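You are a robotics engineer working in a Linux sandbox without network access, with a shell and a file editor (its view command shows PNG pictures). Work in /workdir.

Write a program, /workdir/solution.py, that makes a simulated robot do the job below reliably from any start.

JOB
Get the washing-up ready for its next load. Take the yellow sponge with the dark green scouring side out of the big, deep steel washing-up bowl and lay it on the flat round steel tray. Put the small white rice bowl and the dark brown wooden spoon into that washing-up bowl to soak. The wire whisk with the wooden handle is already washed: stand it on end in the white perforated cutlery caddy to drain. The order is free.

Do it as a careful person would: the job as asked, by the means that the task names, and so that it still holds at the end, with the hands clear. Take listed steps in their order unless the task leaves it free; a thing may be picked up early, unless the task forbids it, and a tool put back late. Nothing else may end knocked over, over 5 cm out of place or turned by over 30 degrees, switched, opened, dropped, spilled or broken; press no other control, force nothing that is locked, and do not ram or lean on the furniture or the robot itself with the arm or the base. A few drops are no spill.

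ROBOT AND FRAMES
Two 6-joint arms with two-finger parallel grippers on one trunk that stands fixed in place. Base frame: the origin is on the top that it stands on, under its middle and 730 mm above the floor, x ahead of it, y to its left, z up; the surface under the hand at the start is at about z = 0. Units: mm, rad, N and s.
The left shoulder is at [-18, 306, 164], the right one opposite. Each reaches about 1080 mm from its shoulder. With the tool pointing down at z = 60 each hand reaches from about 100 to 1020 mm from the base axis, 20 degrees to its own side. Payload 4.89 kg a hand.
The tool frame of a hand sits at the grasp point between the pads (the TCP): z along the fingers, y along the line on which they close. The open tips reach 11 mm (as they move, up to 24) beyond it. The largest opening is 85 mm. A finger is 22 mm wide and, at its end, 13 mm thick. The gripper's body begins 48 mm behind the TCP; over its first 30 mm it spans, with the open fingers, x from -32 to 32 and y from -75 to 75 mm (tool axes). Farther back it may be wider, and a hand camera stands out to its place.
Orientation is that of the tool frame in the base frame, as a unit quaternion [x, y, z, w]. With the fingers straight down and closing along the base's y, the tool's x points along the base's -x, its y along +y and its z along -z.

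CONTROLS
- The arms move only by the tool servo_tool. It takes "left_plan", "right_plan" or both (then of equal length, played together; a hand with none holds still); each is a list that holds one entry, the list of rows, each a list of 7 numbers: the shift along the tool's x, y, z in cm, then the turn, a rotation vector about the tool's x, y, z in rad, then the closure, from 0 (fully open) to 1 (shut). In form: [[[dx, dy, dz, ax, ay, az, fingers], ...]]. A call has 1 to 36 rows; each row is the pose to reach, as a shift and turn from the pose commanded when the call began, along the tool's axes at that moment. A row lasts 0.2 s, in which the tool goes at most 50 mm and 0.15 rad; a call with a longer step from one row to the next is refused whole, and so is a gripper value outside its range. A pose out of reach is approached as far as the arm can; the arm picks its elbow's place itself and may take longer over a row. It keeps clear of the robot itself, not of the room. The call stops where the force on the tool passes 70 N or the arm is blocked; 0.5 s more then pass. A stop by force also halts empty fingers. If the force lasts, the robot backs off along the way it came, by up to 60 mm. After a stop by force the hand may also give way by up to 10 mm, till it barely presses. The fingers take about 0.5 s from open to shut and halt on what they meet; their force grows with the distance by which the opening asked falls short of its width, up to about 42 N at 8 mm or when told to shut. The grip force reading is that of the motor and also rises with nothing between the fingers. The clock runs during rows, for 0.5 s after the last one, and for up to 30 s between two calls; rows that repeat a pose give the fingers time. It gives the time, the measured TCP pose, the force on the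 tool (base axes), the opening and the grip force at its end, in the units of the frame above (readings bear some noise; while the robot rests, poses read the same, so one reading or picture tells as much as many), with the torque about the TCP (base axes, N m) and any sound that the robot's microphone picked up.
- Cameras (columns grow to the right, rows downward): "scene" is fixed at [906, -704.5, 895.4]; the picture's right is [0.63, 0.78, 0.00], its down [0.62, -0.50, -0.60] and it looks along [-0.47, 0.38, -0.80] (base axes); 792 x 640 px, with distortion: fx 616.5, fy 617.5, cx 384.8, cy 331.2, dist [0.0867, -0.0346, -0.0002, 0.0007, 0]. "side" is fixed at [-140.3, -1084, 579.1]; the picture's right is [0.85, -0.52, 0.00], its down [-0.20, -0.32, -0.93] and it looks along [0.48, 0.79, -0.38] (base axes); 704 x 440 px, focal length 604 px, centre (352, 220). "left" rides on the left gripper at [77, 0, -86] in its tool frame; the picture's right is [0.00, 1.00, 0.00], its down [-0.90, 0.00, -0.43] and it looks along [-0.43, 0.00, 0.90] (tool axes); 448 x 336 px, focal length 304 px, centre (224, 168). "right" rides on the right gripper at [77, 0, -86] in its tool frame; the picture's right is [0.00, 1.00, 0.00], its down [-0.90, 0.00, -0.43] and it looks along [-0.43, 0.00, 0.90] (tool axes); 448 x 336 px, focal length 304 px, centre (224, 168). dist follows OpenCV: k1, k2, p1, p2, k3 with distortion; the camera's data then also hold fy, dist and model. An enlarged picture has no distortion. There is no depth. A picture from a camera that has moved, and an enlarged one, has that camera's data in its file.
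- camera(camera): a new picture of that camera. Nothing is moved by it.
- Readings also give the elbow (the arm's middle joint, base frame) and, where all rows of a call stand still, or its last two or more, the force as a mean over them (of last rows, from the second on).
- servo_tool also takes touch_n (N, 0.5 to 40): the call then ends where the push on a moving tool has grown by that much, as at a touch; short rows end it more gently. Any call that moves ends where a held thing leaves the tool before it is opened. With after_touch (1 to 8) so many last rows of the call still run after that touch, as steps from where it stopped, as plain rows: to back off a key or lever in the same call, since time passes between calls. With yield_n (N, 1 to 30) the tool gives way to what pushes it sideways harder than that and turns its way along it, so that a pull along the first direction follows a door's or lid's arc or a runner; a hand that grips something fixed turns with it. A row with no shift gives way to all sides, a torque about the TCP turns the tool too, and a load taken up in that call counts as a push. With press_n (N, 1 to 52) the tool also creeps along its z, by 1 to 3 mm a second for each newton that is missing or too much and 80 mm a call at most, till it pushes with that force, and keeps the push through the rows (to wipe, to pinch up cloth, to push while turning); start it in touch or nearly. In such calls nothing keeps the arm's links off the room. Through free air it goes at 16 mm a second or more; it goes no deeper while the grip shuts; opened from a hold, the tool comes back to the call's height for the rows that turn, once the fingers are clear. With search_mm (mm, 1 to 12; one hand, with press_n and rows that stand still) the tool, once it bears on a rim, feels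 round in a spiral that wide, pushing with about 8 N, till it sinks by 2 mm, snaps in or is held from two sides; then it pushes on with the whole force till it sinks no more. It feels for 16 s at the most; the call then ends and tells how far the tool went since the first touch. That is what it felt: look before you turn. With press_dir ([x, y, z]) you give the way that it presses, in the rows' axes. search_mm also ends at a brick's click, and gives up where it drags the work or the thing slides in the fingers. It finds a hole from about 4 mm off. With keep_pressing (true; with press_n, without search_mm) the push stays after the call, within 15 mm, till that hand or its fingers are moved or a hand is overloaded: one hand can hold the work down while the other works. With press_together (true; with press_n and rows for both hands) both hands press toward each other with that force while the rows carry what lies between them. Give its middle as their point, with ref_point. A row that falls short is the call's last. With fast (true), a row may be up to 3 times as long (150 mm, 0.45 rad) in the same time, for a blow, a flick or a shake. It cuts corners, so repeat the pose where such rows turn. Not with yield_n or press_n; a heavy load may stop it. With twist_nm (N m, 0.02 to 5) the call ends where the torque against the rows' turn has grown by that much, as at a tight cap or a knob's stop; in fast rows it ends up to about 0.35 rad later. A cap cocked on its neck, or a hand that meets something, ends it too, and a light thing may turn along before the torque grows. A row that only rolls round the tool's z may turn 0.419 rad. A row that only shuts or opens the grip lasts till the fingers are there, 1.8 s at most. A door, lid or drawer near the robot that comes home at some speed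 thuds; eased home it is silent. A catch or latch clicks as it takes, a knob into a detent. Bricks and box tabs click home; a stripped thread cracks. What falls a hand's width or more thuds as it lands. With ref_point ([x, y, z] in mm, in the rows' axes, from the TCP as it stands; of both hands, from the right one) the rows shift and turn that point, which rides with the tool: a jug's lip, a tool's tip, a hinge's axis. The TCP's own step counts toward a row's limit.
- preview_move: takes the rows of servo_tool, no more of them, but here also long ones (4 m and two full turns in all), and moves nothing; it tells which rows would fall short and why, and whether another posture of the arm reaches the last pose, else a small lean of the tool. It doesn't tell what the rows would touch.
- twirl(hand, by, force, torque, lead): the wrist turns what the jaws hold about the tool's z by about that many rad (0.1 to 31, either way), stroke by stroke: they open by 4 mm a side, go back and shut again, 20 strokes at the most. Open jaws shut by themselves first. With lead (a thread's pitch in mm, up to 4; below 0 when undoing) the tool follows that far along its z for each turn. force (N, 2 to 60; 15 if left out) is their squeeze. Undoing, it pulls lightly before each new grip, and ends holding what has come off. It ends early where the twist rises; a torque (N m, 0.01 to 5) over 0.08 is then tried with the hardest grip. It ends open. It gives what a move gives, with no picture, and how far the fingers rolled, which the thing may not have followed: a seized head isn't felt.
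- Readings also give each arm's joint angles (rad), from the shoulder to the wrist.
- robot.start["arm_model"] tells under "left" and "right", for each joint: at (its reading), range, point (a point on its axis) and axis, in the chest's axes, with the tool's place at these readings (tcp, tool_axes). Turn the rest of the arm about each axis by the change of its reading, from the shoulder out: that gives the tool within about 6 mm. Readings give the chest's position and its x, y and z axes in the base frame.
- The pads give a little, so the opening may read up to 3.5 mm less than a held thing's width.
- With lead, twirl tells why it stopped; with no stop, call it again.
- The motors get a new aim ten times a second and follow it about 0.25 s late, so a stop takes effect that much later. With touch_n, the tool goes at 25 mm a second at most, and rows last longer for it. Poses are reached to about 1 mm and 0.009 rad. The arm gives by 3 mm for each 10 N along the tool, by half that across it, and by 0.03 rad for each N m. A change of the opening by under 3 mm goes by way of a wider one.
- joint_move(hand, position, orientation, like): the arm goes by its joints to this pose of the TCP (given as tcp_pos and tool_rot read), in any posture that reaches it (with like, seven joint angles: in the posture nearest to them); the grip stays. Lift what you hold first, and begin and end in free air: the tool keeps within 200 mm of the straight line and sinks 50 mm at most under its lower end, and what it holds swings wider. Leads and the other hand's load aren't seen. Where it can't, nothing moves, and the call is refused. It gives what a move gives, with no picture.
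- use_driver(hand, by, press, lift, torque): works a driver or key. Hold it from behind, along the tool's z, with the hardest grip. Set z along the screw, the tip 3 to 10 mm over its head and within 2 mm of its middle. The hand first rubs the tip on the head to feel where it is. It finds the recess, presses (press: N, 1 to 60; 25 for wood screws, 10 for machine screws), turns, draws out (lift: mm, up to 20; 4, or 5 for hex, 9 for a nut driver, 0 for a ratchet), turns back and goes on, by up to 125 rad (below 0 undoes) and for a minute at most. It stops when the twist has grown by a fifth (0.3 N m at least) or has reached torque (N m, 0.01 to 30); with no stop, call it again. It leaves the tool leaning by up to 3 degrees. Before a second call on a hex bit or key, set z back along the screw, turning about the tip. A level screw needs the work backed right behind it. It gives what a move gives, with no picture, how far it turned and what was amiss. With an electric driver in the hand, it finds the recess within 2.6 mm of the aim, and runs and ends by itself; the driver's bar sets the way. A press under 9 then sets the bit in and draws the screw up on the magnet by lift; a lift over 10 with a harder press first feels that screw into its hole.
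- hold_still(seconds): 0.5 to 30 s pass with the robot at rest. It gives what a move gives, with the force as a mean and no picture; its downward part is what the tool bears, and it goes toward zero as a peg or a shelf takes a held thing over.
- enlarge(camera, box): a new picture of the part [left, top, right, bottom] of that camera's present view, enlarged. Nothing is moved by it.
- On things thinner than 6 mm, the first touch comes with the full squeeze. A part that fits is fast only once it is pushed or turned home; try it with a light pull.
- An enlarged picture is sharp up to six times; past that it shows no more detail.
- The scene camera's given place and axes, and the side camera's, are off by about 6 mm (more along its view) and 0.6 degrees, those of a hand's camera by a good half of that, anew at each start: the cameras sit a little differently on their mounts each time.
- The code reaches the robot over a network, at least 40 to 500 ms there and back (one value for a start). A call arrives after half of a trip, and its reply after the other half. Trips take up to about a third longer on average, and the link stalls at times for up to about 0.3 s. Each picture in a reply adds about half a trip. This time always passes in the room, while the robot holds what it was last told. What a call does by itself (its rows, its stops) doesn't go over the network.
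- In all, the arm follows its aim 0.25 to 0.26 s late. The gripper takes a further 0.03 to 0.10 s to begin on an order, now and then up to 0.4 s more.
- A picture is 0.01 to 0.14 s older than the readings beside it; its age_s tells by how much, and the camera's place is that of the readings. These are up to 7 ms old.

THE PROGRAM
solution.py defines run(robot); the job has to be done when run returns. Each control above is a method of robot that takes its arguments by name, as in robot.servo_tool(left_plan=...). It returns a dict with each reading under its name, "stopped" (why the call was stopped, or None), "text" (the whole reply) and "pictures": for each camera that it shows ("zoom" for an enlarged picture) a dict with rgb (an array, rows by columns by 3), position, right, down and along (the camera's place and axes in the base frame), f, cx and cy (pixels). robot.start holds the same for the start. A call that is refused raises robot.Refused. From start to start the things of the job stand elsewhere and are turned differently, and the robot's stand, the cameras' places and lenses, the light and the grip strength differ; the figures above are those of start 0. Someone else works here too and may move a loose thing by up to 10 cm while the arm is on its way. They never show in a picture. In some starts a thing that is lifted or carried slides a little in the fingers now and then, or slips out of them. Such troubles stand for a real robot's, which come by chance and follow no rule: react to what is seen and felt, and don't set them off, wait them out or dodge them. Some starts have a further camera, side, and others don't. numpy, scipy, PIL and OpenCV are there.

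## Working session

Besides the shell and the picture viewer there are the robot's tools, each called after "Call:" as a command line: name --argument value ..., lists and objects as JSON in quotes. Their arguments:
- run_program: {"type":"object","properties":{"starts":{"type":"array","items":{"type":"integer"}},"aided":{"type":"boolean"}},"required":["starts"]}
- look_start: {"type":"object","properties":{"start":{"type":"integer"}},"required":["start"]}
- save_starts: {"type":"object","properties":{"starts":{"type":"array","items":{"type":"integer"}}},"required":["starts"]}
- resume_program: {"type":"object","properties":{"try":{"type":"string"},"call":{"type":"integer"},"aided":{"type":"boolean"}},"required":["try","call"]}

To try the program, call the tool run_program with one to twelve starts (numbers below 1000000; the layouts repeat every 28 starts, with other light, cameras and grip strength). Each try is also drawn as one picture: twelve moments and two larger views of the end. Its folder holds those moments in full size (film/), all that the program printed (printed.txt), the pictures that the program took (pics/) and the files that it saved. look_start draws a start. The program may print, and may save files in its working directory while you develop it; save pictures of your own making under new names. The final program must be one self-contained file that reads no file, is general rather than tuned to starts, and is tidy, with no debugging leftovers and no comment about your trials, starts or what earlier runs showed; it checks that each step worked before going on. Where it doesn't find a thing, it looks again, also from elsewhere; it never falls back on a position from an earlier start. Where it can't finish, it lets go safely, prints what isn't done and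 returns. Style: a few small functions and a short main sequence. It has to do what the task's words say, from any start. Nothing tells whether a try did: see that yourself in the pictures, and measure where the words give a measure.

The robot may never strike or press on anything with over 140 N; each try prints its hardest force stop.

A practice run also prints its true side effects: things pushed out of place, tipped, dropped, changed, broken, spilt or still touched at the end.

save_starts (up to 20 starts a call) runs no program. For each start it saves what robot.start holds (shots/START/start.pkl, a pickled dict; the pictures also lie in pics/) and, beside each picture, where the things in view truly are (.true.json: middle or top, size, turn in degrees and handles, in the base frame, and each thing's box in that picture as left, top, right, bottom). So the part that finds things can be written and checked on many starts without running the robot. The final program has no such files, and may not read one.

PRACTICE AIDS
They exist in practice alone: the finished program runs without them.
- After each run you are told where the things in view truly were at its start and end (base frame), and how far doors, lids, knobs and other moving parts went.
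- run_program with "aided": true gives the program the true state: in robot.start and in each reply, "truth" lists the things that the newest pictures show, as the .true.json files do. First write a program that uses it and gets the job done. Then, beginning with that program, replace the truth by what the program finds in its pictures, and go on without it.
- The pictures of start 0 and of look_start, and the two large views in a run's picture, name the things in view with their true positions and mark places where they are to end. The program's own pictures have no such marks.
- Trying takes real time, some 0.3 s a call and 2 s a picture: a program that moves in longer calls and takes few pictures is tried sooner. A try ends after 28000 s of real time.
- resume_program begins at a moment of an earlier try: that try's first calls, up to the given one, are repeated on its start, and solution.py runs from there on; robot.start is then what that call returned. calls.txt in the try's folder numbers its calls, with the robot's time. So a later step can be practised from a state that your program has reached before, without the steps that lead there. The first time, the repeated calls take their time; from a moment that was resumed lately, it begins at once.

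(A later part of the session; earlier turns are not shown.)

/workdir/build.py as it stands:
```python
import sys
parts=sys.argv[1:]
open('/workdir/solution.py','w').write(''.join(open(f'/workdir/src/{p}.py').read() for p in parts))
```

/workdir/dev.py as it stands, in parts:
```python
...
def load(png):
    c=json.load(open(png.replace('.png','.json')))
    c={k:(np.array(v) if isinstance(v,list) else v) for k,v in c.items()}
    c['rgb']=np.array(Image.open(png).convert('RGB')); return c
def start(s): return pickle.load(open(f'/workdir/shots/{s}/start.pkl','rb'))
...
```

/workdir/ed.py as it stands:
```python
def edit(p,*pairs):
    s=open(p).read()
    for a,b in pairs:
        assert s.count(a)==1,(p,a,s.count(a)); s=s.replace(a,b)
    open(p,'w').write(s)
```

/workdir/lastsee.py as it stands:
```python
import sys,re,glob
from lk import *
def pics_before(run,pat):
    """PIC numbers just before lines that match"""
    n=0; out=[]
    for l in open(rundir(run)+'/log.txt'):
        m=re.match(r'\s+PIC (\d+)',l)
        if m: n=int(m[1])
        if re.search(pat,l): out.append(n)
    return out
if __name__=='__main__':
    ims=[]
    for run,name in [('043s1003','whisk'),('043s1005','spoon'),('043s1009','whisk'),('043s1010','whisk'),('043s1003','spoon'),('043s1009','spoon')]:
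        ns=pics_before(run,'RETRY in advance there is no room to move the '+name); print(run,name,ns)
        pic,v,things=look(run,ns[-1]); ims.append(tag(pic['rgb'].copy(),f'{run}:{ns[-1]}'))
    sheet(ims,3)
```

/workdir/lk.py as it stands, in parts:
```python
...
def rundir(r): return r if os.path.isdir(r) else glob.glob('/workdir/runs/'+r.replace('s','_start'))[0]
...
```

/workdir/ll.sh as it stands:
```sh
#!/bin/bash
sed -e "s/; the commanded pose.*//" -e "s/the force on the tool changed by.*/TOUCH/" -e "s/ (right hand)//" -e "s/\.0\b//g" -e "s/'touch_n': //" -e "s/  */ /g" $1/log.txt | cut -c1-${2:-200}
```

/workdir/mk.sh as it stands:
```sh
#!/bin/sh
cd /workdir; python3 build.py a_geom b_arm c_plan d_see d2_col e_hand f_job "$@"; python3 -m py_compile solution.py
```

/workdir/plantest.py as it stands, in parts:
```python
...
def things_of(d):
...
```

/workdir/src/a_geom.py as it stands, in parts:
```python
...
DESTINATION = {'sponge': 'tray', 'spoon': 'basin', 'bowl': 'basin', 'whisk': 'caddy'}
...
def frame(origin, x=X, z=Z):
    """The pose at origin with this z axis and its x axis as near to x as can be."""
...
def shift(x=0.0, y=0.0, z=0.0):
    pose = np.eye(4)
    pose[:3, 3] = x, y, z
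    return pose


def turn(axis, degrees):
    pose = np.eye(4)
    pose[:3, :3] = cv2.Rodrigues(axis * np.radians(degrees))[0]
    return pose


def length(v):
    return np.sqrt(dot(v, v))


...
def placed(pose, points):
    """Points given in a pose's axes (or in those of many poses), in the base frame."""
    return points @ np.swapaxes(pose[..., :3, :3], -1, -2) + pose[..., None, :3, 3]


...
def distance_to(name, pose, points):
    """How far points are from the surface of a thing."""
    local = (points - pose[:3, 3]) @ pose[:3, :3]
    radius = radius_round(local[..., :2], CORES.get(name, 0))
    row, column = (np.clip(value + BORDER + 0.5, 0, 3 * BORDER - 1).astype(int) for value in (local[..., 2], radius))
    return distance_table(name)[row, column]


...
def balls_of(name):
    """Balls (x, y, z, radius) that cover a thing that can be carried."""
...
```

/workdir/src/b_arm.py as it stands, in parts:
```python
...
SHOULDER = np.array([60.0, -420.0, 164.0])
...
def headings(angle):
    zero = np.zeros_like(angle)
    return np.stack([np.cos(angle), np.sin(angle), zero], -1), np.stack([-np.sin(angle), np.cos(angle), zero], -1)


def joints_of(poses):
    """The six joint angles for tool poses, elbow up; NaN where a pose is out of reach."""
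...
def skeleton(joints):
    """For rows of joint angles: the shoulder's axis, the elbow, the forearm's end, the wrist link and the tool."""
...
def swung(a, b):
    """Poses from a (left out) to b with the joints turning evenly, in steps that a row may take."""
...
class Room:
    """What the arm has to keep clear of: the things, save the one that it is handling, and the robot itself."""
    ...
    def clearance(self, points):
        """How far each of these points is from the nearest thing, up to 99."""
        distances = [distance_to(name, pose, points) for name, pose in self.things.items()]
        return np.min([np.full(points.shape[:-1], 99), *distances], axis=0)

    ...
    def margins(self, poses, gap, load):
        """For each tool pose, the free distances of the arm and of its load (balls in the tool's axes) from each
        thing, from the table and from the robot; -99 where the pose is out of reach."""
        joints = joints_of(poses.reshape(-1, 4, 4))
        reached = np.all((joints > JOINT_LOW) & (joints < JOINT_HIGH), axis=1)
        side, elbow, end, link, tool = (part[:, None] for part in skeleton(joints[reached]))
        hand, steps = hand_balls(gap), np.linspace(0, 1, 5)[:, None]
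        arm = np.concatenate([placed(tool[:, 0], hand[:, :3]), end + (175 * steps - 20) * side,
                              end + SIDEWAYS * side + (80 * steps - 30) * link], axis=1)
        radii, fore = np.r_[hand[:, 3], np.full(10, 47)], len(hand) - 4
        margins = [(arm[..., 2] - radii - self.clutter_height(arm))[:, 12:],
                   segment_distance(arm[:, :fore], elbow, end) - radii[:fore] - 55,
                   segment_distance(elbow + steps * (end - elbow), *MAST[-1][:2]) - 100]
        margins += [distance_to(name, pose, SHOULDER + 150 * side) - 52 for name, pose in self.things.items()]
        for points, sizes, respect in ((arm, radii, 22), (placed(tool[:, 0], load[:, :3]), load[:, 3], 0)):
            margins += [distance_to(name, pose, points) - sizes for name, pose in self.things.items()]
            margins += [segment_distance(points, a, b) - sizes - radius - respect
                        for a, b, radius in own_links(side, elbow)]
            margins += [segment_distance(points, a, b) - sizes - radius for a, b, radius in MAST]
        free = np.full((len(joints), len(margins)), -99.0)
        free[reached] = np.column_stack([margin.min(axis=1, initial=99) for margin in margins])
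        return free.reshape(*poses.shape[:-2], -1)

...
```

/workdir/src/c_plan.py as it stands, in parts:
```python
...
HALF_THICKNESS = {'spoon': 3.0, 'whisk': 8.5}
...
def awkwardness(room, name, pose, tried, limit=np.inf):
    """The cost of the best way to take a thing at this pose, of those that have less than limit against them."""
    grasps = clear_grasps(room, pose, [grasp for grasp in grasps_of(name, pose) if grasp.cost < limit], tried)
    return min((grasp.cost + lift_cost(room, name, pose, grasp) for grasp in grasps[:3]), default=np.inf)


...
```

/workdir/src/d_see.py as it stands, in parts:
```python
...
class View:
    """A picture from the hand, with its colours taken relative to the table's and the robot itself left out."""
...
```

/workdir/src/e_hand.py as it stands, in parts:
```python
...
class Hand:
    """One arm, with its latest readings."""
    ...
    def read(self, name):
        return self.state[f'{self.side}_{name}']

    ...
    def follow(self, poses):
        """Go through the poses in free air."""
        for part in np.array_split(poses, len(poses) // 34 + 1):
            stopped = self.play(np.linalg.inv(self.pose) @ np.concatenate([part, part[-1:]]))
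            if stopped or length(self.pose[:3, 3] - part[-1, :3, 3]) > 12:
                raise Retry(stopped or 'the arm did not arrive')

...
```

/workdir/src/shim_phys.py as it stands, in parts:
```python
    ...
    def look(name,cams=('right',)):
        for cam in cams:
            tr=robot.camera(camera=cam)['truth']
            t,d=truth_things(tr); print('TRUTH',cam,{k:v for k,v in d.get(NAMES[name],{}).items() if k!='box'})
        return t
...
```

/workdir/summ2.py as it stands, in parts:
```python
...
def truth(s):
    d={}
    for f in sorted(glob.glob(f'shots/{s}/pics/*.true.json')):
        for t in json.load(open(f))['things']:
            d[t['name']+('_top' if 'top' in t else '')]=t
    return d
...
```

```bash
cd /workdir && export OMP_NUM_THREADS=1 OPENBLAS_NUM_THREADS=1 && cat > cad.py <<'E'
from lastsee import *
for run in ('043s1006','043s1007'):
    n=0; prev=None; rows=[]
    for l in open(rundir(run)+'/log.txt'):
        m=re.match(r'\s+PIC (\d+)',l)
        if m: n=int(m[1])
        m=re.search(r'see caddy \S+ \[(-?\d+), (-?\d+)',l)
        if m:
            p=np.array([int(m[1]),int(m[2])])
            if prev is not None and length(p-prev[1])>9:
                print(run,'between pics',prev[0],n,prev[1],p)
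                for k in range(prev[0],n+1):
                    pic,v,things=look(run,k); j=joints_of(v.tool); side,elbow,*_=skeleton(j[None])
                    print('   ',k,v.tool[:3,3].round(),j.round(2),'housing',(SHOULDER+150*side[0]).round(),'%.0f'%(distance_to('caddy',things['caddy'],SHOULDER+150*side[0])-52))
            prev=(n,p)
E
python3 cad.py
```

```text
043s1006 between pics 7 32 [ 238 -390] [ 252 -412]Traceback (most recent call last):
  File "/workdir/cad.py", line 14, in <module>
    print('   ',k,v.tool[:3,3].round(),j.round(2),'housing',(SHOULDER+150*side[0]).round(),'%.0f'%(distance_to('caddy',things['caddy'],SHOULDER+150*side[0])-52))
                                                                                                                       ~~~~~~^^^^^^^^^
KeyError: 'caddy'
```

```bash
cd /workdir && export OMP_NUM_THREADS=1 OPENBLAS_NUM_THREADS=1 && sed -i 's/for k in range(prev\[0\],n+1)/for k in range(max(prev[0],n-16),n+1)/' cad.py && python3 cad.py
```

```text
043s1006 between pics 7 32 [ 238 -390] [ 252 -412]
    16 [ 564. -414.  338.] [-0.37 -0.24  1.96  2.1   1.35  2.65] housing [ 114. -280.  164.] 78
    17 [ 446. -234.  214.] [ 0.   -0.37  2.38  2.41  1.36  2.67] housing [  60. -270.  164.] 120
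    18 [ 463. -217.   80.] [ 0.24  0.08  2.47  2.96  1.7  -2.84] housing [  25. -274.  164.] 144
    19 [ 464. -218.   28.] [ 0.24  0.26  2.5   3.16  1.71 -2.83] housing [  25. -274.  164.] 143
    20 [ 566. -390.  338.] [-0.12 -0.18  1.92  2.16  1.74 -2.78] housing [  79. -271.  164.] 106
    21 [ 481. -176.  182.] [ 0.63  0.17  2.1   2.35  2.44 -1.67] housing [ -28. -299.  164.] 178
    22 [ 585. -376.  207.] [ 0.02  0.1   1.94  2.19  1.99 -1.93] housing [  57. -270.  164.] 122
    23 [ 534. -171.  180.] [ 0.58  0.27  2.    2.41  2.44 -1.75] housing [ -22. -295.  164.] 174
    24 [ 477. -154.  201.] [ 0.59  0.1   2.01  2.19  2.22 -1.7 ] housing [ -24. -296.  164.] 175
    25 [ 504. -263.  207.] [ 0.04 -0.04  1.97  1.94  1.56  1.26] housing [  53. -270.  164.] 124
    26 [ 597. -339.  342.] [-0.3  -0.02  1.67  1.68  1.13  1.62] housing [ 105. -277.  164.] 85
    27 [ 395. -336.  336.] [-0.51 -0.55  2.03  1.41  1.13  1.4 ] housing [ 133. -289.  164.] 62
    28 [ 618. -137.  336.] [0.08 0.27 1.31 1.47 1.14 1.28] housing [  47. -271.  164.] 128
    29 [ 414. -141.  343.] [ 0.12 -0.2   1.79  1.49  1.14  1.32] housing [  42. -271.  164.] 132
    30 [ 598. -538.  337.] [-0.65  0.09  1.52  1.47  1.15  1.24] housing [ 151. -301.  164.] 45
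    31 [ 794. -339.  343.] [-0.22  0.47  1.07  1.61  1.13  1.72] housing [  92. -274.  164.] 95
    32 [ 412. -542.  340.] [-0.9  -0.21  1.75  1.18  1.3   0.62] housing [ 177. -327.  164.] 19
043s1007 between pics 41 68 [ 234 -390] [ 240 -398]
    52 [ 627. -457.  338.] [-0.28  0.44  1.01  1.    1.62 -0.1 ] housing [ 102. -276.  164.] 76
    53 [ 565. -376.  214.] [-0.18  0.29  1.52  1.37  1.57 -0.  ] housing [  87. -272.  164.] 88
    54 [ 630. -464.  208.] [-0.29  0.46  1.31  1.32  1.62 -0.1 ] housing [ 103. -276.  164.] 75
    55 [ 622. -374.  214.] [-0.16  0.43  1.34  1.32  1.57  0.02] housing [  84. -272.  164.] 91
    56 [ 531. -321.  212.] [-0.09  0.23  1.62  1.4   1.54  0.08] housing [  74. -271.  164.] 98
    57 [ 355. -477.   80.] [-0.65 -0.33  2.57  2.24  1.57  1.48] housing [ 151. -301.  164.] 33
    58 [ 354. -477.   25.] [-0.66 -0.15  2.66  2.52  1.57  1.48] housing [ 152. -301.  164.] 33
    59 [ 525. -471.  215.] [-0.64 -0.15  2.12  2.    1.13  1.63] housing [ 150. -300.  164.] 34
    60 [ 580. -486.  209.] [-0.59  0.    2.    2.06  1.13  1.69] housing [ 144. -296.  164.] 40
    61 [ 581. -467.  214.] [-0.56 -0.01  2.01  2.06  1.13  1.72] housing [ 140. -293.  164.] 44
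    62 [ 493. -417.  219.] [-0.58 -0.28  2.22  2.    1.13  1.71] housing [ 142. -294.  164.] 41
    63 [ 522. -485.  217.] [-0.56 -0.12  2.04  1.96  1.34  1.72] housing [ 139. -293.  164.] 44
    64 [ 370. -501.  322.] [-0.68 -0.48  1.99  1.5   1.58 -0.51] housing [ 155. -304.  164.] 30
    65 [ 513. -303.  336.] [ 0.07  0.16  1.38  1.14  1.77 -0.42] housing [  50. -270.  164.] 117
    66 [ 703. -496.  341.] [-0.18  0.52  0.93  1.21  1.96 -1.01] housing [  87. -273.  164.] 88
    67 [ 685. -219.  325.] [ 0.32  0.53  1.01  1.3   2.19 -1.17] housing [  13. -278.  164.] 144
    68 [ 305. -493.  336.] [-0.42 -0.51  2.    1.36  2.   -1.27] housing [ 122. -283.  164.] 60
043s1007 between pics 70 77 [ 238 -396] [ 258 -416]
    70 [ 273. -288.  337.] [ 0.44 -0.57  2.05  1.43  2.02 -1.48] housing [  -4. -284.  164.] 165
    71 [ 691. -693.  342.] [-0.45  0.45  1.1   1.6   2.01 -1.68] housing [ 126. -285.  164.] 61
    72 [463. -95. 334.] [ 0.62  0.05  1.62  1.7   2.02 -1.66] housing [ -27. -298.  164.] 178
    73 [665. -96. 340.] [ 0.44  0.4   1.19  1.71  2.   -1.85] housing [  -4. -285.  164.] 163
    74 [ 312. -703.  340.] [-0.92 -0.24  1.84  1.54  2.01 -1.43] housing [ 180. -330.  164.] 13
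    75 [261. -96. 343.] [ 0.93 -0.21  1.8   1.48  2.   -1.32] housing [ -60. -330.  164.] 202
    76 [ 252. -547.  292.] [-0.74 -0.17  1.9   0.94  1.99 -0.38] housing [ 161. -309.  164.] 29
    77 [ 116. -224.  322.] [ 0.87 -0.35  1.9   0.92  1.78 -0.29] housing [ -55. -323.  164.] 199
```

```bash
cd /workdir && export OMP_NUM_THREADS=1 OPENBLAS_NUM_THREADS=1 && cat > src/shim_pan.py <<'E'

def run(robot):
    hand=Hand(robot,'right')
    def caddy(r):
        t=r['truth']; t=t if isinstance(t,list) else [x for v in t.values() for x in v]
        return [ (x.get('middle') or x.get('top'),x.get('turn')) for x in t if 'caddy' in x['name']][:1]
    print(str(robot.start['truth'])[:100])
    last=None
    for pan in np.arange(-0.45,-1.35,-0.05):
        goal=skeleton(np.array([[pan,-0.2,1.7,1.5,np.pi/2,0]]))[-1][0]
        hand.follow(swung(hand.pose,goal))
        r=robot.camera(camera='scene'); c=caddy(r)
        if c!=last: print(round(pan,2),hand.read('joint angles')[0],c)
        last=c
E
./mk.sh shim_pan; python3 -c "
import json,glob
print(open(glob.glob('shots/0/pics/*scene.true.json')[0]).read()[:700])"
```

```text
{"time_s": 0.0, "things": [{"name": "scouring sponge", "centre": [645.0, -521.0, 41.0], "corners": [[702.0, -541.0, 48.0], [703.0, -516.0, 20.0], [587.0, -516.0, 61.0], [587.0, -541.0, 33.0]], "top_z": 77.0, "box": [332, 471, 401, 559]}, {"name": "round steel tray", "top": [585.0, -200.0, 3.0], "size": [170.0, 170.0], "yaw": -90.0}, {"name": "rice bowl", "centre": [65.0, -146.0, 31.0], "size": [136.0, 133.0, 61.0], "yaw": -167.0, "tilt": 0, "foot_top_z": [0.0, 61.0], "box": [319, 159, 373, 212]}, {"name": "steel washing bowl", "top": [595.0, -527.0, 3.0], "size": [170.0, 170.0], "yaw": -90.0}, {"name": "wooden eating spoon", "centre": [255.0, -431.0, 4.0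], "size": [200.0, 29.0, 7.0], "yaw": 
```

Call:
run_program --starts '[1006,1007,1005]' --aided true

```text
start 1006: the program ran to its end; ended at 27 s after 36 calls; force stops 0; side effects: caddy was pushed out of place; picture: runs/044_start1006/film.png
truly, at the start (base frame, mm): scouring sponge middle [645.0, -421.0, 41.0]; round steel tray top [607.0, -61.0, 3.0], turned 93.0 degrees; rice bowl middle [172.0, -222.0, 31.0], turned 118.0 degrees; steel washing bowl top [595.0, -427.0, 3.0], turned -90.0 degrees; wooden eating spoon middle [300.0, -130.0, 4.0], turned -90.0 degrees; wire egg whisk middle [373.0, -131.0, 9.0], turned 86.0 degrees; cutlery caddy top [236.0, -392.0, 2.0], turned 127.0 degrees; round steel tray middle [607.0, -61.0, 20.0], turned 93.0 degrees; measuring jug middle [500.0, 220.0, 73.0], turned 60.0 degrees; steel washing bowl middle [595.0, -407.0, 69.0], turned -90.0 degrees; lid middle [595.0, 355.0, 282.0], turned 90.0 degrees; plastic cup middle [400.0, -650.0, 56.0], turned -90.0 degrees
truly, at the end (base frame, mm): scouring sponge middle [645.0, -421.0, 41.0]; round steel tray top [607.0, -61.0, 3.0], turned 93.0 degrees; rice bowl middle [172.0, -222.0, 31.0], turned 118.0 degrees; steel washing bowl top [595.0, -427.0, 3.0], turned -90.0 degrees; wooden eating spoon middle [300.0, -130.0, 4.0], turned -90.0 degrees; wire egg whisk middle [373.0, -131.0, 9.0], turned 86.0 degrees; cutlery caddy top [282.0, -452.0, 2.0], turned 151.0 degrees; chopping board middle [515.0, -893.0, 160.0], turned 0.0 degrees; chopping board middle [525.0, -893.0, 160.0], turned 0.0 degrees; terry cloth middle [270.0, -964.0, 76.0]; plastic cup middle [400.0, -650.0, 56.0], turned -90.0 degrees; round steel tray middle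 [607.0, -61.0, 20.0], turned 93.0 degrees; spouted cap middle [163.0, -1027.0, 160.0], turned -90.0 degrees; jar lid middle [-21.0, -862.0, 173.0], turned 50.0 degrees; chopstick middle [200.0, -917.0, 11.0], turned -82.0 degrees; chopstick middle [194.0, -916.0, 11.0], turned -81.0 degrees
[{'name': 'scouring sponge', 'centre': [645.0, -421.0, 41.0], 'corners': [[702.0, -441.0, 48.0], [70
-0.45 -0.454 [([236.0, -392.0, 2.0], None)]
-0.75 -0.75 [([239.0, -396.0, 2.0], None)]
-0.8 -0.801 [([243.0, -400.0, 2.0], None)]
-0.85 -0.852 [([247.0, -405.0, 2.0], None)]
-0.9 -0.901 [([251.0, -410.0, 2.0], None)]
-0.95 -0.951 [([255.0, -415.0, 2.0], None)]
-1.0 -0.998 [([260.0, -420.0, 2.0], None)]
-1.05 -1.051 [([264.0, -426.0, 2.0], None)]
-1.1 -1.098 [([267.0, -431.0, 2.0], None)]
-1.15 -1.15 [([271.0, -436.0, 2.0], None)]
-1.2 -1.203 [([274.0, -442.0, 2.0], None)]
-1.25 -1.244 [([278.0, -447.0, 2.0], None)]
-1.3 -1.299 [([282.0, -452.0, 2.0], None)]

start 1007: the program ran to its end; ended at 30 s after 36 calls; force stops 0; side effects: caddy was pushed out of place; picture: runs/044_start1007/film.png
truly, at the start (base frame, mm): scouring sponge middle [645.0, -471.0, 41.0]; round steel tray top [585.0, -150.0, 3.0], turned -90.0 degrees; rice bowl middle [66.0, -169.0, 31.0], turned 118.0 degrees; steel washing bowl top [595.0, -477.0, 3.0], turned -90.0 degrees; wooden eating spoon middle [247.0, -180.0, 4.0], turned -93.0 degrees; wire egg whisk middle [326.0, -262.0, 9.0], turned -80.0 degrees; cutlery caddy top [233.0, -388.0, 2.0], turned 104.0 degrees; measuring jug middle [500.0, 170.0, 73.0], turned 60.0 degrees; round steel tray middle [585.0, -150.0, 20.0], turned -90.0 degrees; cutlery caddy middle [232.0, -383.0, 54.0], turned 103.0 degrees;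 olive oil bottle middle [595.0, 305.0, 144.0], turned 90.0 degrees; mug middle [780.0, 132.0, 48.0], turned -90.0 degrees; steel washing bowl middle [595.0, -457.0, 69.0], turned -90.0 degrees; plastic cup middle [400.0, -700.0, 56.0], turned -90.0 degrees
truly, at the end (base frame, mm): scouring sponge middle [645.0, -471.0, 41.0]; round steel tray top [585.0, -150.0, 3.0], turned -90.0 degrees; rice bowl middle [66.0, -169.0, 31.0], turned 118.0 degrees; steel washing bowl top [595.0, -477.0, 3.0], turned -90.0 degrees; wooden eating spoon middle [247.0, -180.0, 4.0], turned -93.0 degrees; wire egg whisk middle [326.0, -262.0, 9.0], turned -80.0 degrees; cutlery caddy top [293.0, -447.0, 2.0], turned 106.0 degrees; plastic cup middle [400.0, -700.0, 56.0], turned -90.0 degrees; chopping board middle [516.0, -943.0, 160.0], turned 0.0 degrees; measuring jug middle [500.0, 170.0, 73.0], turned 60.0 degrees; chopping board middle [525.0, -943.0, 160.0], turned 0.0 degrees; round steel tray middle [585.0, -150.0, 20.0], turned -90.0 degrees; terry cloth middle [270.0, -1014.0, 76.0]; chopstick middle [200.0, -967.0, 11.0], turned -82.0 degrees; chopstick middle [194.0, -966.0, 11.0], turned -81.0 degrees; cotton cloth middle [192.0, -958.0, 10.0]
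[{'name': 'scouring sponge', 'centre': [645.0, -471.0, 41.0], 'corners': [[703.0, -490.0, 48.0], [70
-0.45 -0.45 [([233.0, -388.0, 2.0], None)]
-0.65 -0.648 [([236.0, -391.0, 2.0], None)]
-0.7 -0.7 [([242.0, -397.0, 2.0], None)]
-0.75 -0.754 [([246.0, -401.0, 2.0], None)]
-0.8 -0.799 [([251.0, -406.0, 2.0], None)]
-0.85 -0.852 [([256.0, -411.0, 2.0], None)]
-0.9 -0.904 [([260.0, -416.0, 2.0], None)]
-0.95 -0.946 [([264.0, -420.0, 2.0], None)]
-1.0 -1.0 [([270.0, -425.0, 2.0], None)]
-1.05 -1.047 [([274.0, -429.0, 2.0], None)]
-1.1 -1.103 [([279.0, -434.0, 2.0], None)]
-1.15 -1.148 [([284.0, -437.0, 2.0], None)]
-1.2 -1.201 [([287.0, -440.0, 2.0], None)]
-1.25 -1.248 [([290.0, -443.0, 2.0], None)]
-1.3 -1.297 [([293.0, -447.0, 2.0], None)]

start 1005: the program ran to its end; ended at 30 s after 36 calls; force stops 0; side effects: caddy was pushed out of place; picture: runs/044_start1005/film.png
truly, at the start (base frame, mm): scouring sponge middle [645.0, -421.0, 41.0]; round steel tray top [588.0, -51.0, 3.0], turned -89.0 degrees; rice bowl middle [33.0, -213.0, 31.0], turned -47.0 degrees; steel washing bowl top [595.0, -427.0, 3.0], turned -90.0 degrees; wooden eating spoon middle [305.0, -179.0, 4.0], turned -94.0 degrees; wire egg whisk middle [243.0, -140.0, 9.0], turned 90.0 degrees; cutlery caddy top [217.0, -400.0, 2.0], turned -23.0 degrees; round steel tray middle [588.0, -51.0, 20.0], turned -89.0 degrees; measuring jug middle [500.0, 220.0, 73.0], turned 60.0 degrees; cutlery caddy middle [222.0, -402.0, 54.0], turned -24.0 degrees
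truly, at the end (base frame, mm): scouring sponge middle [645.0, -421.0, 41.0]; round steel tray top [588.0, -51.0, 3.0], turned -89.0 degrees; rice bowl middle [33.0, -213.0, 31.0], turned -47.0 degrees; wooden eating spoon middle [305.0, -179.0, 4.0], turned -94.0 degrees; wire egg whisk middle [243.0, -140.0, 9.0], turned 90.0 degrees; cutlery caddy top [275.0, -455.0, 2.0], turned 33.0 degrees; chopping board middle [516.0, -893.0, 160.0], turned 0.0 degrees; chopping board middle [525.0, -893.0, 160.0], turned 0.0 degrees; terry cloth middle [270.0, -964.0, 76.0]; plastic cup middle [400.0, -650.0, 56.0], turned -90.0 degrees; round steel tray middle [588.0, -51.0, 20.0], turned -89.0 degrees; spouted cap middle [163.0, -1027.0, 160.0], turned -90.0 degrees; jar lid middle [-21.0, -863.0, 173.0], turned 50.0 degrees; chopstick middle [200.0, -917.0, 11.0], turned -82.0 degrees; chopstick middle [194.0, -916.0, 11.0], turned -81.0 degrees; measuring jug middle [500.0, 220.0, 73.0], turned 60.0 degrees
[{'name': 'scouring sponge', 'centre': [645.0, -421.0, 41.0], 'corners': [[703.0, -440.0, 48.0], [70
-0.45 -0.452 [([217.0, -400.0, 2.0], None)]
-0.7 -0.7 [([224.0, -405.0, 2.0], None)]
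-0.75 -0.749 [([233.0, -409.0, 2.0], None)]
-0.8 -0.799 [([240.0, -412.0, 2.0], None)]
-0.85 -0.852 [([247.0, -416.0, 2.0], None)]
-0.9 -0.902 [(None, None)]
-1.0 -1.002 [([260.0, -430.0, 2.0], None)]
-1.05 -1.045 [([263.0, -434.0, 2.0], None)]
-1.1 -1.101 [([267.0, -439.0, 2.0], None)]
-1.15 -1.147 []
-1.2 -1.204 [([272.0, -447.0, 2.0], None)]
-1.25 -1.25 [([274.0, -451.0, 2.0], None)]
-1.3 -1.3 [([275.0, -455.0, 2.0], None)]
```

```bash
cd /workdir && cp old/solution_v10.py solution.py; ls runs/044_start1007/pics | tr '\n' ' '; python3 - <<'E'
from PIL import Image
import glob
fs=sorted(glob.glob('runs/044_start1007/pics/*_scene.png'))
ims=[Image.open(fs[k]).crop((150,120,400,370)).resize((500,500),Image.LANCZOS) for k in (0,5,14)]
S=Image.new('RGB',(1500,500))
for i,m in enumerate(ims): S.paste(m,(500*i,0))
S.save('/tmp/m.png')
E
```

```text
000_left.json 000_left.png 000_right.json 000_right.png 000_scene.json 000_scene.png 000_side.json 000_side.png 002_scene.json 002_scene.png 004_scene.json 004_scene.png 006_scene.json 006_scene.png 008_scene.json 008_scene.png 010_scene.json 010_scene.png 012_scene.json 012_scene.png 014_scene.json 014_scene.png 016_scene.json 016_scene.png 018_scene.json 018_scene.png 020_scene.json 020_scene.png 022_scene.json 022_scene.png 024_scene.json 024_scene.png 026_scene.json 026_scene.png 028_scene.json 028_scene.png 030_scene.json 030_scene.png 032_scene.json 032_scene.png 034_scene.json 034_scene.png 036_scene.json 036_scene.png 
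```

View /tmp/m.png

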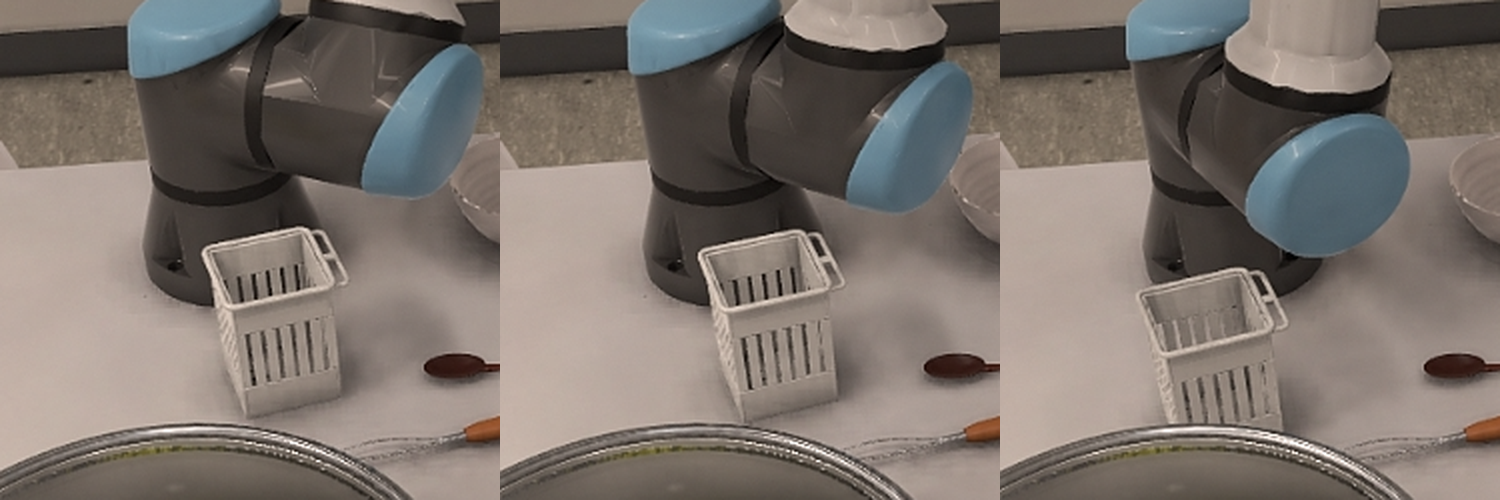

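```bash
cd /workdir && export OMP_NUM_THREADS=1 OPENBLAS_NUM_THREADS=1
python3 - <<'E'
from lastsee import *
for run in ('043s1006','043s1007','043s1005','043s1003','043s1000'):
    d=rundir(run); p0=load(d+'/pics/000_right.png'); v0=View(p0,np.zeros(3),85)
    print(run,joints_of(v0.tool)[:2].round(2),[tuple(joints_of(look(run,k)[1].tool)[:2].round(2).tolist()) for k in range(1,8)])
import pickle
for s in range(28):
    t=json.load(open(glob.glob(f'shots/{s}/pics/*scene.true.json')[0]))['things']
    c=[x for x in t if 'caddy' in x['name']]
    st=pickle.load(open(f'shots/{s}/start.pkl','rb'))
    if c:
        p=np.array((c[0].get('top') or c[0]['centre'])[:2])-SHOULDER[:2]
        pans=np.arange(0,-1.6,-0.01); dd=length(138*headings(pans)[1][:,:2]-p)
        print(s,p.round(),'contact pan',pans[dd<122][:1].round(2),'start',st['right_joint angles'][0],end=' | ')
E
cat > src/shim_pan.py <<'E'

def run(robot):
    hand=Hand(robot,'right')
    def caddy(r):
        return [ (x['top'][:2],x['yaw']) for x in r['truth'] if 'caddy' in x['name'] and 'top' in x][:1]
    pan=-0.45
    for lift,bend in ((0.6,0.9),(0.2,1.3),(-0.2,1.7),(-0.6,2.0),(0.6,0.9)):
        last=None; n=0
        while n<2 and pan>-1.5:
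            goal=skeleton(np.array([[pan,lift,bend,lift+bend,np.pi/2,0]]))[-1][0]
            hand.follow(swung(hand.pose,goal))
            c=caddy(robot.camera(camera='scene'))
            if c and last and c!=last: print(lift,hand.read('joint angles')[0],last,c); n+=1
            last=c or last; pan-=0.04
        pan+=0.3
        hand.follow(swung(hand.pose,skeleton(np.array([[pan,lift,bend,lift+bend,np.pi/2,0]]))[-1][0]))
E
./mk.sh shim_pan
```

```text
043s1006 [-0.53 -0.08] [(-0.05, 0.14), (-0.49, -0.05), (0.17, -0.53), (1.42, -0.45), (0.87, -0.14), (0.91, 0.41), (0.48, 0.43)]
043s1007 [-0.51 -0.51] [(-0.05, 0.14), (-0.48, -0.05), (0.18, -0.53), (1.43, -0.43), (0.84, -0.03), (0.91, 0.42), (0.48, 0.43)]
043s1005 [-0.5  -0.67] [(-0.06, 0.29), (-0.53, 0.05), (0.11, -0.43), (1.34, -0.36), (0.84, -0.05), (0.9, 0.42), (0.48, 0.42)]
043s1003 [-0.65 -0.03] [(-0.07, 0.02), (-0.47, -0.16), (0.17, -0.65), (1.43, -0.68), (0.88, -0.24), (0.88, 0.27), (0.48, 0.28)]
043s1000 [-0.55 -0.13] [(-0.07, 0.02), (-0.48, -0.17), (0.19, -0.63), (1.46, -0.55), (0.88, -0.14), (0.91, 0.42), (0.48, 0.43)]
0 [242. 206.] contact pan [] start -0.752 | 1 [266. -41.] contact pan [] start -0.674 | 2 [305.  81.] contact pan [] start -0.485 | 3 [244. -53.] contact pan [-1.52] start -0.82 | 4 [234. -18.] contact pan [-1.24] start -0.504 | 5 [231.  65.] contact pan [-0.93] start -0.634 | 6 [188. -98.] contact pan [-1.48] start -0.756 | 7 [196.  31.] contact pan [-0.77] start -0.581 | 8 [283. 184.] contact pan [] start -0.38 | 9 [228.  71.] contact pan [-0.89] start -0.581 | 10 [248. -56.] contact pan [] start -0.813 | 11 [239. -25.] contact pan [-1.31] start -0.77 | 12 [275. 126.] contact pan [] start -0.298 | 13 [227. -73.] contact pan [-1.5] start -0.524 | 14 [ 214. -148.] contact pan [] start -0.543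 | 15 [258.  67.] contact pan [] start -0.853 | 16 [174. 142.] contact pan [-0.4] start -0.361 | 17 [188.  61.] contact pan [-0.61] start -0.632 | 18 [248.  78.] contact pan [-1.26] start -0.641 | 19 [222.  11.] contact pan [-1.02] start -0.581 | 20 [156.  38.] contact pan [-0.51] start -0.44 | 21 [231. -76.] contact pan [-1.55] start -0.794 | 22 [299.  96.] contact pan [] start -0.572 | 23 [206. -70.] contact pan [-1.36] start -0.48 | 24 [249. -17.] contact pan [-1.38] start -0.529 | 25 [157.  20.] contact pan [-0.61] start -0.478 | 26 [173.  32.] contact pan [-0.63] start -0.522 | 27 [173.  32.] contact pan [-0.63] start -0.396 | 
```

Call:
run_program --starts '[1007]' --aided true

```text
start 1007: the program ran to its end; ended at 91 s after 95 calls; force stops 0; side effects: none; picture: runs/045_start1007/film.png
truly, at the start (base frame, mm): scouring sponge middle [645.0, -471.0, 41.0]; round steel tray top [585.0, -150.0, 3.0], turned -90.0 degrees; rice bowl middle [66.0, -169.0, 31.0], turned 118.0 degrees; steel washing bowl top [595.0, -477.0, 3.0], turned -90.0 degrees; wooden eating spoon middle [247.0, -180.0, 4.0], turned -93.0 degrees; wire egg whisk middle [326.0, -262.0, 9.0], turned -80.0 degrees; cutlery caddy top [233.0, -388.0, 2.0], turned 104.0 degrees; measuring jug middle [500.0, 170.0, 73.0], turned 60.0 degrees; round steel tray middle [585.0, -150.0, 20.0], turned -90.0 degrees; cutlery caddy middle [232.0, -383.0, 54.0], turned 103.0 degrees; olive oil bottle middle [595.0, 305.0, 144.0], turned 90.0 degrees; mug middle [780.0, 132.0, 48.0], turned -90.0 degrees; steel washing bowl middle [595.0, -457.0, 69.0], turned -90.0 degrees; plastic cup middle [400.0, -700.0, 56.0], turned -90.0 degrees
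truly, at the end (base frame, mm): scouring sponge middle [645.0, -471.0, 41.0]; round steel tray top [585.0, -150.0, 3.0], turned -90.0 degrees; rice bowl middle [66.0, -169.0, 31.0], turned 118.0 degrees; steel washing bowl top [595.0, -477.0, 3.0], turned -90.0 degrees; wooden eating spoon middle [247.0, -180.0, 4.0], turned -93.0 degrees; wire egg whisk middle [326.0, -262.0, 9.0], turned -80.0 degrees; cutlery caddy top [266.0, -419.0, 2.0], turned 103.0 degrees; chopping board middle [523.0, -943.0, 159.0], turned 0.0 degrees; chopping board middle [514.0, -943.0, 159.0], turned 0.0 degrees; board stand middle [538.0, -938.0, 39.0], turned -90.0 degrees; measuring jug middle [500.0, 170.0, 73.0], turned 60.0 degrees; round steel tray middle [585.0, -150.0, 20.0], turned -90.0 degrees; plastic cup middle [400.0, -700.0, 56.0], turned -90.0 degrees; large sponge middle [700.0, -1100.0, 15.0]; olive oil bottle middle [595.0, 305.0, 144.0], turned 90.0 degrees; mug middle [780.0, 132.0, 48.0], turned -90.0 degrees
0.6 -0.693 [([233.0, -388.0], 104.0)] [([235.0, -390.0], 104.0)]
0.6 -0.73 [([235.0, -390.0], 104.0)] [([240.0, -394.0], 104.0)]
0.2 -0.749 [([240.0, -394.0], 104.0)] [([244.0, -398.0], 104.0)]
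0.2 -0.789 [([244.0, -398.0], 104.0)] [([248.0, -402.0], 103.0)]
-0.2 -0.81 [([248.0, -402.0], 103.0)] [([253.0, -406.0], 103.0)]
-0.2 -0.852 [([253.0, -406.0], 103.0)] [([256.0, -409.0], 103.0)]
-0.6 -0.883 [([256.0, -409.0], 103.0)] [([260.0, -414.0], 103.0)]
-0.6 -0.902 [([260.0, -414.0], 103.0)] [([261.0, -415.0], 103.0)]
0.6 -0.974 [([261.0, -415.0], 103.0)] [([263.0, -417.0], 103.0)]
0.6 -1.005 [([263.0, -417.0], 103.0)] [([266.0, -419.0], 103.0)]
```

```bash
cd /workdir && cp old/solution_v10.py solution.py && export OMP_NUM_THREADS=1 OPENBLAS_NUM_THREADS=1 && nproc && cat plantest.py && cat movetest.py && cat data.py | head -50
```

```text
1
import sys,time,numpy as np
from dev import truth
exec(''.join(open(f'/workdir/src/{f}.py').read() for f in ('a_geom','b_arm','c_plan')))
def things_of(d):
    t={}
    def c(n): return np.array(d[n].get('centre',d[n].get('top')),float)
    t['basin']=shift(*(c('steel washing bowl_top')[:2]+[0,20]))
    t['tray']=shift(*c('round steel tray_top')[:2])
    if 'cutlery caddy_top' in d: t['caddy']=shift(*c('cutlery caddy_top')[:2])@turn(Z,d['cutlery caddy_top']['yaw'])
    else: t['caddy']=shift(*c('cutlery caddy')[:2])@turn(Z,d['cutlery caddy']['yaw'])@shift(-5)
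    t['bowl']=shift(*c('rice bowl')[:2])
    for k,n,L,z in (('spoon','wooden eating spoon',200,3),('whisk','wire egg whisk',178,8.5)):
        a=np.radians(d[n]['yaw']);u=np.array([np.cos(a),np.sin(a),0])
        t[k]=frame(np.r_[c(n)[:2],z]-u*L/2,Z,u)
    t['sponge']=shift(*c('scouring sponge')[:2],41)
    t['jug']=shift(*t['basin'][:3,3]+(-102,615,0))
    t["cup"]=shift(*t["basin"][:3,3]+(-195,-243,0))
    return t
def clutter_free(d,poses,gap,load):
    best=(999,'')
    b=np.vstack([load,hand_balls(gap)]); P=placed(poses,b[:,:3])
    for n,t in d.items():
        if any(k in n for k in('washing','tray','caddy','rice','spoon','whisk','scouring')) or 'centre' not in t or 'size' not in t: continue
        T=shift(*t['centre'])@turn(Z,t['yaw']); q=np.abs((P-T[:3,3])@T[:3,:3])-np.array(t['size'])/2
        if t['size'][2]<15: continue
        best=min(best,(int((length(np.maximum(q,0))-b[:,3]).min()),n))
    return best
def test(t,d=None):
    out=[]
    for name in DESTINATION:
        t0=time.time(); pre=''
        cost=awkwardness(Room(t,name),name,t[name],[])
        if name in HALF_THICKNESS and cost>45:
            c2,g2,end=plan_drag(name,t,[]); pre=f'[{cost:.0f} DRAG {c2:.0f}'
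            if c2<cost:
                new=end@np.linalg.inv(g2.pose); pre+=f' sk{np.degrees(np.arcsin(g2.twist[2,1])):.0f} z{g2.pose[2,3]:.0f} {(end-tool_for(g2,t[name]))[:2,3].round()} a{np.degrees(np.arccos(min(1,new[:3,2]@t[name][:3,2]))):.0f}'; t[name]=new
            pre+='] '
        cost,g,pl=plan_carry(name,t,[])
        if g is None: out.append(pre+f'NONE {name}'); continue
        o=Room(t,name); tool=t[name]@g.pose; load=load_of(name,g); gap=g.gap
        f=o.margins(way_up(tool),gap,NO_LOAD).min(); cl=''
        try:
            r=o.route(raised(tool,load),raised(pl,load),gap,load)
            if d:
                cl=clutter_free(d,np.concatenate([straight(tool,r[0],10),r,straight(r[-1],pl,10)]),gap,load); cl=cl if cl[0]<40 else ''
            r=len(r)
        except Retry: r='NOROUTE'
        out.append(pre+f"{name[:3]} c{cost:.0f} g{g.cost:.0f} t{np.degrees(np.arccos(-tool[2,2])):.0f} f{f:.0f}|f{o.margins(pl,gap,NO_LOAD).min():.0f} r{r} {time.time()-t0:.0f}s{cl}")
        t[name]=pl@np.linalg.inv(g.pose)
        if name=='sponge': t[name]=shift(*t['tray'][:2,3],19)@turn(X,-90)
        if name=='spoon':
            m=placed(t[name],np.array([[0,0,100.]]))[0]; u=unit(t[name][:3,2]*(1,1,0)); t[name]=frame(np.r_[m[:2],6]-100*u,Z,u)
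    return out
LIMIT=140
def one(s): return f'{s} '+' ; '.join(test(things_of(truth(s)),truth(s)))
if __name__=='__main__':
    from multiprocessing import Pool
    with Pool(2) as p:
        for l in p.imap(one,map(int,sys.argv[1:]) if sys.argv[1:] else range(28)): print(l,flush=True)
from plantest import *
def free(t,name):
    b=balls_of(name); P=placed(t[name],b[:,:3]); o=Room(t,name)
    if (o.clearance(P)<b[:,3]+1).any(): return False
    for v,r in (('basin',128),('tray',120),('caddy',40),('bowl',30)):
        if v!=name and length((P-t[v][:3,3])[:,:2]).min()<r: return False
    return length((P-SHOULDER)[:,:2]).min()>95 and length(P[:,:2]).min()>60 and P[:,0].min()>-100
def one(a):
    s,name,seed=a; rng=np.random.default_rng([s,seed,len(name),ord(name[0])]); t0=things_of(truth(s))
    t0['sponge']=shift(*t0['tray'][:2,3],19)@turn(X,-90)
    if name!='spoon': t0['spoon']=shift(*t0['basin'][:2,3],5)@frame((-100,28,0),Z,X)
    if name=='whisk': t0['bowl']=shift(*t0['basin'][:2,3],5)@shift(0,-18)
    for _ in range(100):
        t=dict(t0); c=placed(t[name],balls_of(name)[:,:3]).mean(0); an=rng.uniform(0,6.283); d=rng.uniform(55,100)*np.array([np.cos(an),np.sin(an),0])
        t[name]=shift(*c+d)@turn(Z,rng.uniform(-20,20))@shift(*-c)@t[name]
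        if free(t,name): break
    out=f'{s} {name} {(c+d)[:2].round()} dir {np.degrees(np.arctan2(*t[name][1::-1,2])):.0f}:'
    for attempt in range(3):
        cost=awkwardness(Room(t,name),name,t[name],[])
        if name in HALF_THICKNESS and cost>45+4*attempt**2:
            c2,g2,end=plan_drag(name,t,[]); out+=f' [{cost:.0f} drag {c2:.0f}]'
            if c2<cost: t[name]=end@np.linalg.inv(g2.pose); continue
        break
    cost,g,pl=plan_carry(name,t,[])
    if g is None: return out+' NONE'
    load=load_of(name,g)
    try: Room(t,name).route(raised(t[name]@g.pose,load),raised(pl,load),g.gap,load)
    except Retry: return out+' NOROUTE'
    try: Room(t,None).route(frame((300,-300,230),-X,-Z),raised(t[name]@g.pose),g.gap)
    except Retry: return out+' NOROUTE-TO'
    return out+f' c{cost:.0f} g{g.cost:.0f}'+(' POOR' if g.cost>100 else '')
if __name__=='__main__':
    from multiprocessing import Pool
    with Pool(2) as p:
        for l in p.imap(one,[(s,n,k) for k in range(int(sys.argv[1]),int(sys.argv[2])) for s in (list(map(int,sys.argv[3:])) or range(28)) for n in ('spoon','whisk')]): print(l,flush=True)
"""records(run_glob) -> list of dicts: picture + tool/gap/held/grasp + truth things (merged over time)"""
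import glob,json,os,pickle,numpy as np
from dev import load
def records(pat):
    out=[]
    for d in sorted(glob.glob('/workdir/runs/'+pat)):
        if not os.path.exists(d+'/truth.jsonl'): continue
        recs=[json.loads(l) for l in open(d+'/truth.jsonl')]
        pics=[f for f in sorted(glob.glob(d+'/pics/*_right.png')) if not f.endswith('000_right.png')]
        s=int(d.split('start')[-1]); known={}
        for r,f in zip([r for r in recs if r['cam']=='right'],pics):
            r['file']=f; r['start']=s; r['tool']=np.array(r['tool']); r['grasp']=None if r['grasp'] is None else np.array(r['grasp'])
            for t in r['truth'] or []:
                if 'centre' in t or t['name'] in('cutlery caddy','round steel tray','steel washing bowl'): known[t['name']+('_top' if 'top' in t else '')]=t
            r['known']=dict(known); out.append(r)
    return out
```

```bash
cd /workdir && export OMP_NUM_THREADS=1 OPENBLAS_NUM_THREADS=1 && time python3 plantest.py 7 16 17 20 25 26 | cut -c1-230; python3 - <<'E'
from ed import edit
edit('src/c_plan.py' if 0 else 'src/b_arm.py',("        margins += [distance_to(name, pose, SHOULDER + 150 * side) - 52 for name, pose in self.things.items()]\n",
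"        if 'caddy' in self.things:\n            margins += [distance_to('caddy', self.things['caddy'], SHOULDER + 138 * side - 55 * Z) - 52]\n"))
E
python3 plantest.py 7 16 17 20 25 26 | cut -c1-230
```

```text
7 spo c14 g0 t0 f24|f27 r19 1s ; spo c42 g2 t0 f38|f24 r11 2s ; bow c53 g0 t10 f44|f12 r37 2s ; [207 DRAG 12 sk0 z82 [-4. -1.] a40] whi c34 g0 t45 f19|f8 r24 5s
16 spo c14 g0 t0 f24|f27 r19 1s ; spo c47 g2 t0 f15|f15 r16 2s ; bow c51 g0 t10 f67|f12 r17 2s ; whi c60 g24 t45 f8|f8 r23 0s
17 spo c14 g0 t0 f24|f27 r19 0s ; [inf DRAG 147 sk0 z19 [ 5. 55.] a0] spo c197 g155 t36 f4|f21 r20 14s ; bow c50 g0 t10 f67|f12 r30 2s ; whi c37 g3 t45 f15|f8 r25 0s
20 spo c14 g0 t0 f24|f27 r19 0s ; spo c44 g2 t0 f38|f24 r16 1s ; bow c49 g0 t10 f56|f12 r19 2s ; whi c33 g0 t45 f29|f8 r22 0s
25 spo c14 g0 t0 f24|f19 r22 1s ; spo c45 g2 t0 f26|f24 r17 2s ; bow c50 g0 t10 f51|f12 r21 2s ; whi c34 g0 t45 f29|f8 r34 0s
26 spo c15 g0 t0 f24|f27 r19 0s ; spo c45 g2 t0 f33|f24 r17 1s ; bow c49 g0 t10 f67|f12 r15 2s ; whi c53 g18 t45 f9|f8 r37 0s
7 spo c14 g0 t0 f24|f27 r19 0s ; spo c42 g2 t0 f38|f24 r11 1s ; bow c53 g0 t10 f44|f12 r37 2s ; [207 DRAG 12 sk0 z82 [-4. -1.] a40] whi c34 g0 t45 f19|f8 r24 5s
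16 spo c14 g0 t0 f24|f27 r19 0s ; spo c47 g2 t0 f15|f15 r16 2s ; bow c51 g0 t10 f67|f12 r17 2s ; whi c60 g24 t45 f8|f8 r23 0s
17 spo c14 g0 t0 f24|f27 r19 0s ; [inf DRAG 147 sk0 z19 [ 5. 55.] a0] spo c197 g155 t36 f4|f21 r20 13s ; bow c50 g0 t10 f67|f12 r30 2s ; whi c37 g3 t45 f15|f8 r25 0s
20 spo c14 g0 t0 f24|f27 r19 0s ; spo c44 g2 t0 f38|f24 r16 1s ; bow c49 g0 t10 f56|f12 r19 2s ; whi c33 g0 t45 f29|f8 r22 0s
25 spo c14 g0 t0 f24|f19 r22 0s ; spo c45 g2 t0 f26|f24 r17 1s ; bow c50 g0 t10 f51|f12 r21 2s ; whi c34 g0 t45 f29|f8 r34 0s
26 spo c15 g0 t0 f24|f27 r19 0s ; spo c45 g2 t0 f33|f24 r17 1s ; bow c49 g0 t10 f67|f12 r15 2s ; whi c53 g18 t45 f9|f8 r37 0s
real	0m24.518s
user	0m43.148s
sys	0m1.662s
```

```bash
cd /workdir && export OMP_NUM_THREADS=1 OPENBLAS_NUM_THREADS=1 && python3 - <<'E'
from ed import edit
edit('src/b_arm.py',("        if 'caddy' in self.things:\n            margins += [distance_to('caddy', self.things['caddy'], SHOULDER + 138 * side - 55 * Z) - 52]\n",
"        margins += [distance_to(name, pose, SHOULDER + 142 * side - 55 * Z * (name == 'caddy')) - 52\n                    for name, pose in self.things.items()]\n"))
E
for d in runs/0{28,29,38,40,43}*; do ./ll.sh $d 200 | awk -v d=$(basename $d) '/^== (take|put)/{ph=$2} /^== advance/{n=$3} /RETRY in advance.*left the tool/{printf "%s:%s:%s:row%s ", substr(d,10),n,ph,$8}'; done; echo
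cat > dropgen.py <<'E'
"""random landing poses of a dropped spoon/whisk -> drops.pkl (with awkwardness)"""
from plantest import *
import pickle
def depth(t,name):
    b=balls_of(name); P=placed(t[name],b[:,:3]); o=Room({k:v for k,v in t.items() if k not in HALF_THICKNESS or k==name},name); o.things.pop('fitting',0)
    d=np.maximum(b[:,3]*np.where(name=='spoon',1,1)+0.5-o.clearance(P),0)
    for v,r in (('basin',133),('tray',135),('caddy',42),('bowl',35)):
        if v!=name: d=d+np.maximum(r-length((P-t[v][:3,3])[:,:2]),0)
    d=d+np.maximum(82-length((P-SHOULDER)[:,:2]),0)+np.maximum(58-length(P[:,:2]),0)
    return d.sum()
def moved(p,name,x):
    c=placed(p,balls_of(name)[:,:3]).mean(0)
    return shift(*c+(x[0],x[1],0))@turn(Z,x[2]*0.7)@shift(*-c)@p
def one(a):
    s,name=a; rng=np.random.default_rng([s,ord(name[0])]); t0=things_of(truth(s))
    t0['sponge']=shift(*t0['tray'][:2,3],19)@turn(X,-90)
    if name=='whisk':
        t0['spoon']=shift(*t0['basin'][:2,3],5)@frame((-100,28,0),Z,X); t0['bowl']=shift(*t0['basin'][:2,3],5)@shift(0,-18)
    c0=placed(t0[name],balls_of(name)[:,:3]).mean(0); c1=t0[DESTINATION[name]][:3,3]; out=[]
    while len(out)<8:
        share=rng.uniform(0,0.7)*(rng.random()<0.7); t=dict(t0)
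        x=np.r_[(c1-c0)[:2]*share+rng.normal(0,35,2),rng.normal(0,25+100*share)]
        if length((c0+(x[0],x[1],0)-t['basin'][:3,3])[:2])<160 or length((c0+(x[0],x[1],0)-t['tray'][:3,3])[:2])<145: continue
        t[name]=moved(t0[name],name,x)
        for _ in range(60):
            d=depth(t,name)
            if d==0: break
            t[name]=min((moved(t[name],name,v) for v in np.vstack([2*np.eye(3),-2*np.eye(3)])),key=lambda p:depth({**t,name:p},name))
        if d>0: continue
        out.append((s,name,t,awkwardness(Room(t,name),name,t[name],[])))
    return out
if __name__=='__main__':
    from multiprocessing import Pool
    with Pool(2) as p: R=sum(p.map(one,[(s,n) for s in range(28) for n in ('spoon','whisk')]),[])
    pickle.dump(R,open('drops.pkl','wb'))
    for n in ('spoon','whisk'):
        c=np.array([r[3] for r in R if r[1]==n]); print(n,len(c),'<45',(c<45).sum(),'<150',(c<150).sum(),'finite',np.isfinite(c).sum())
E
time python3 dropgen.py
```

```text
42:bowl:take:row7: 33:spoon:put:row14: 38:spoon:put:row9: 43:spoon:put:row14: 43:whisk:put:row7: 50:whisk:take:row8: 1002:whisk:take:row10: 1004:whisk:take:row10: 1007:spoon:put:row7: 1009:bowl:take:row9: 1010:bowl:take:row10: 1010:whisk:take:row7: 1010:whisk:take:row8: 1018:spoon:take:row7: 1018:whisk:take:row7: 1018:spoon:take:row9: 
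spoon 224 <45 102 <150 165 finite 183
whisk 224 <45 85 <150 105 finite 192
real	0m42.917s
user	1m22.682s
sys	0m0.149s
```

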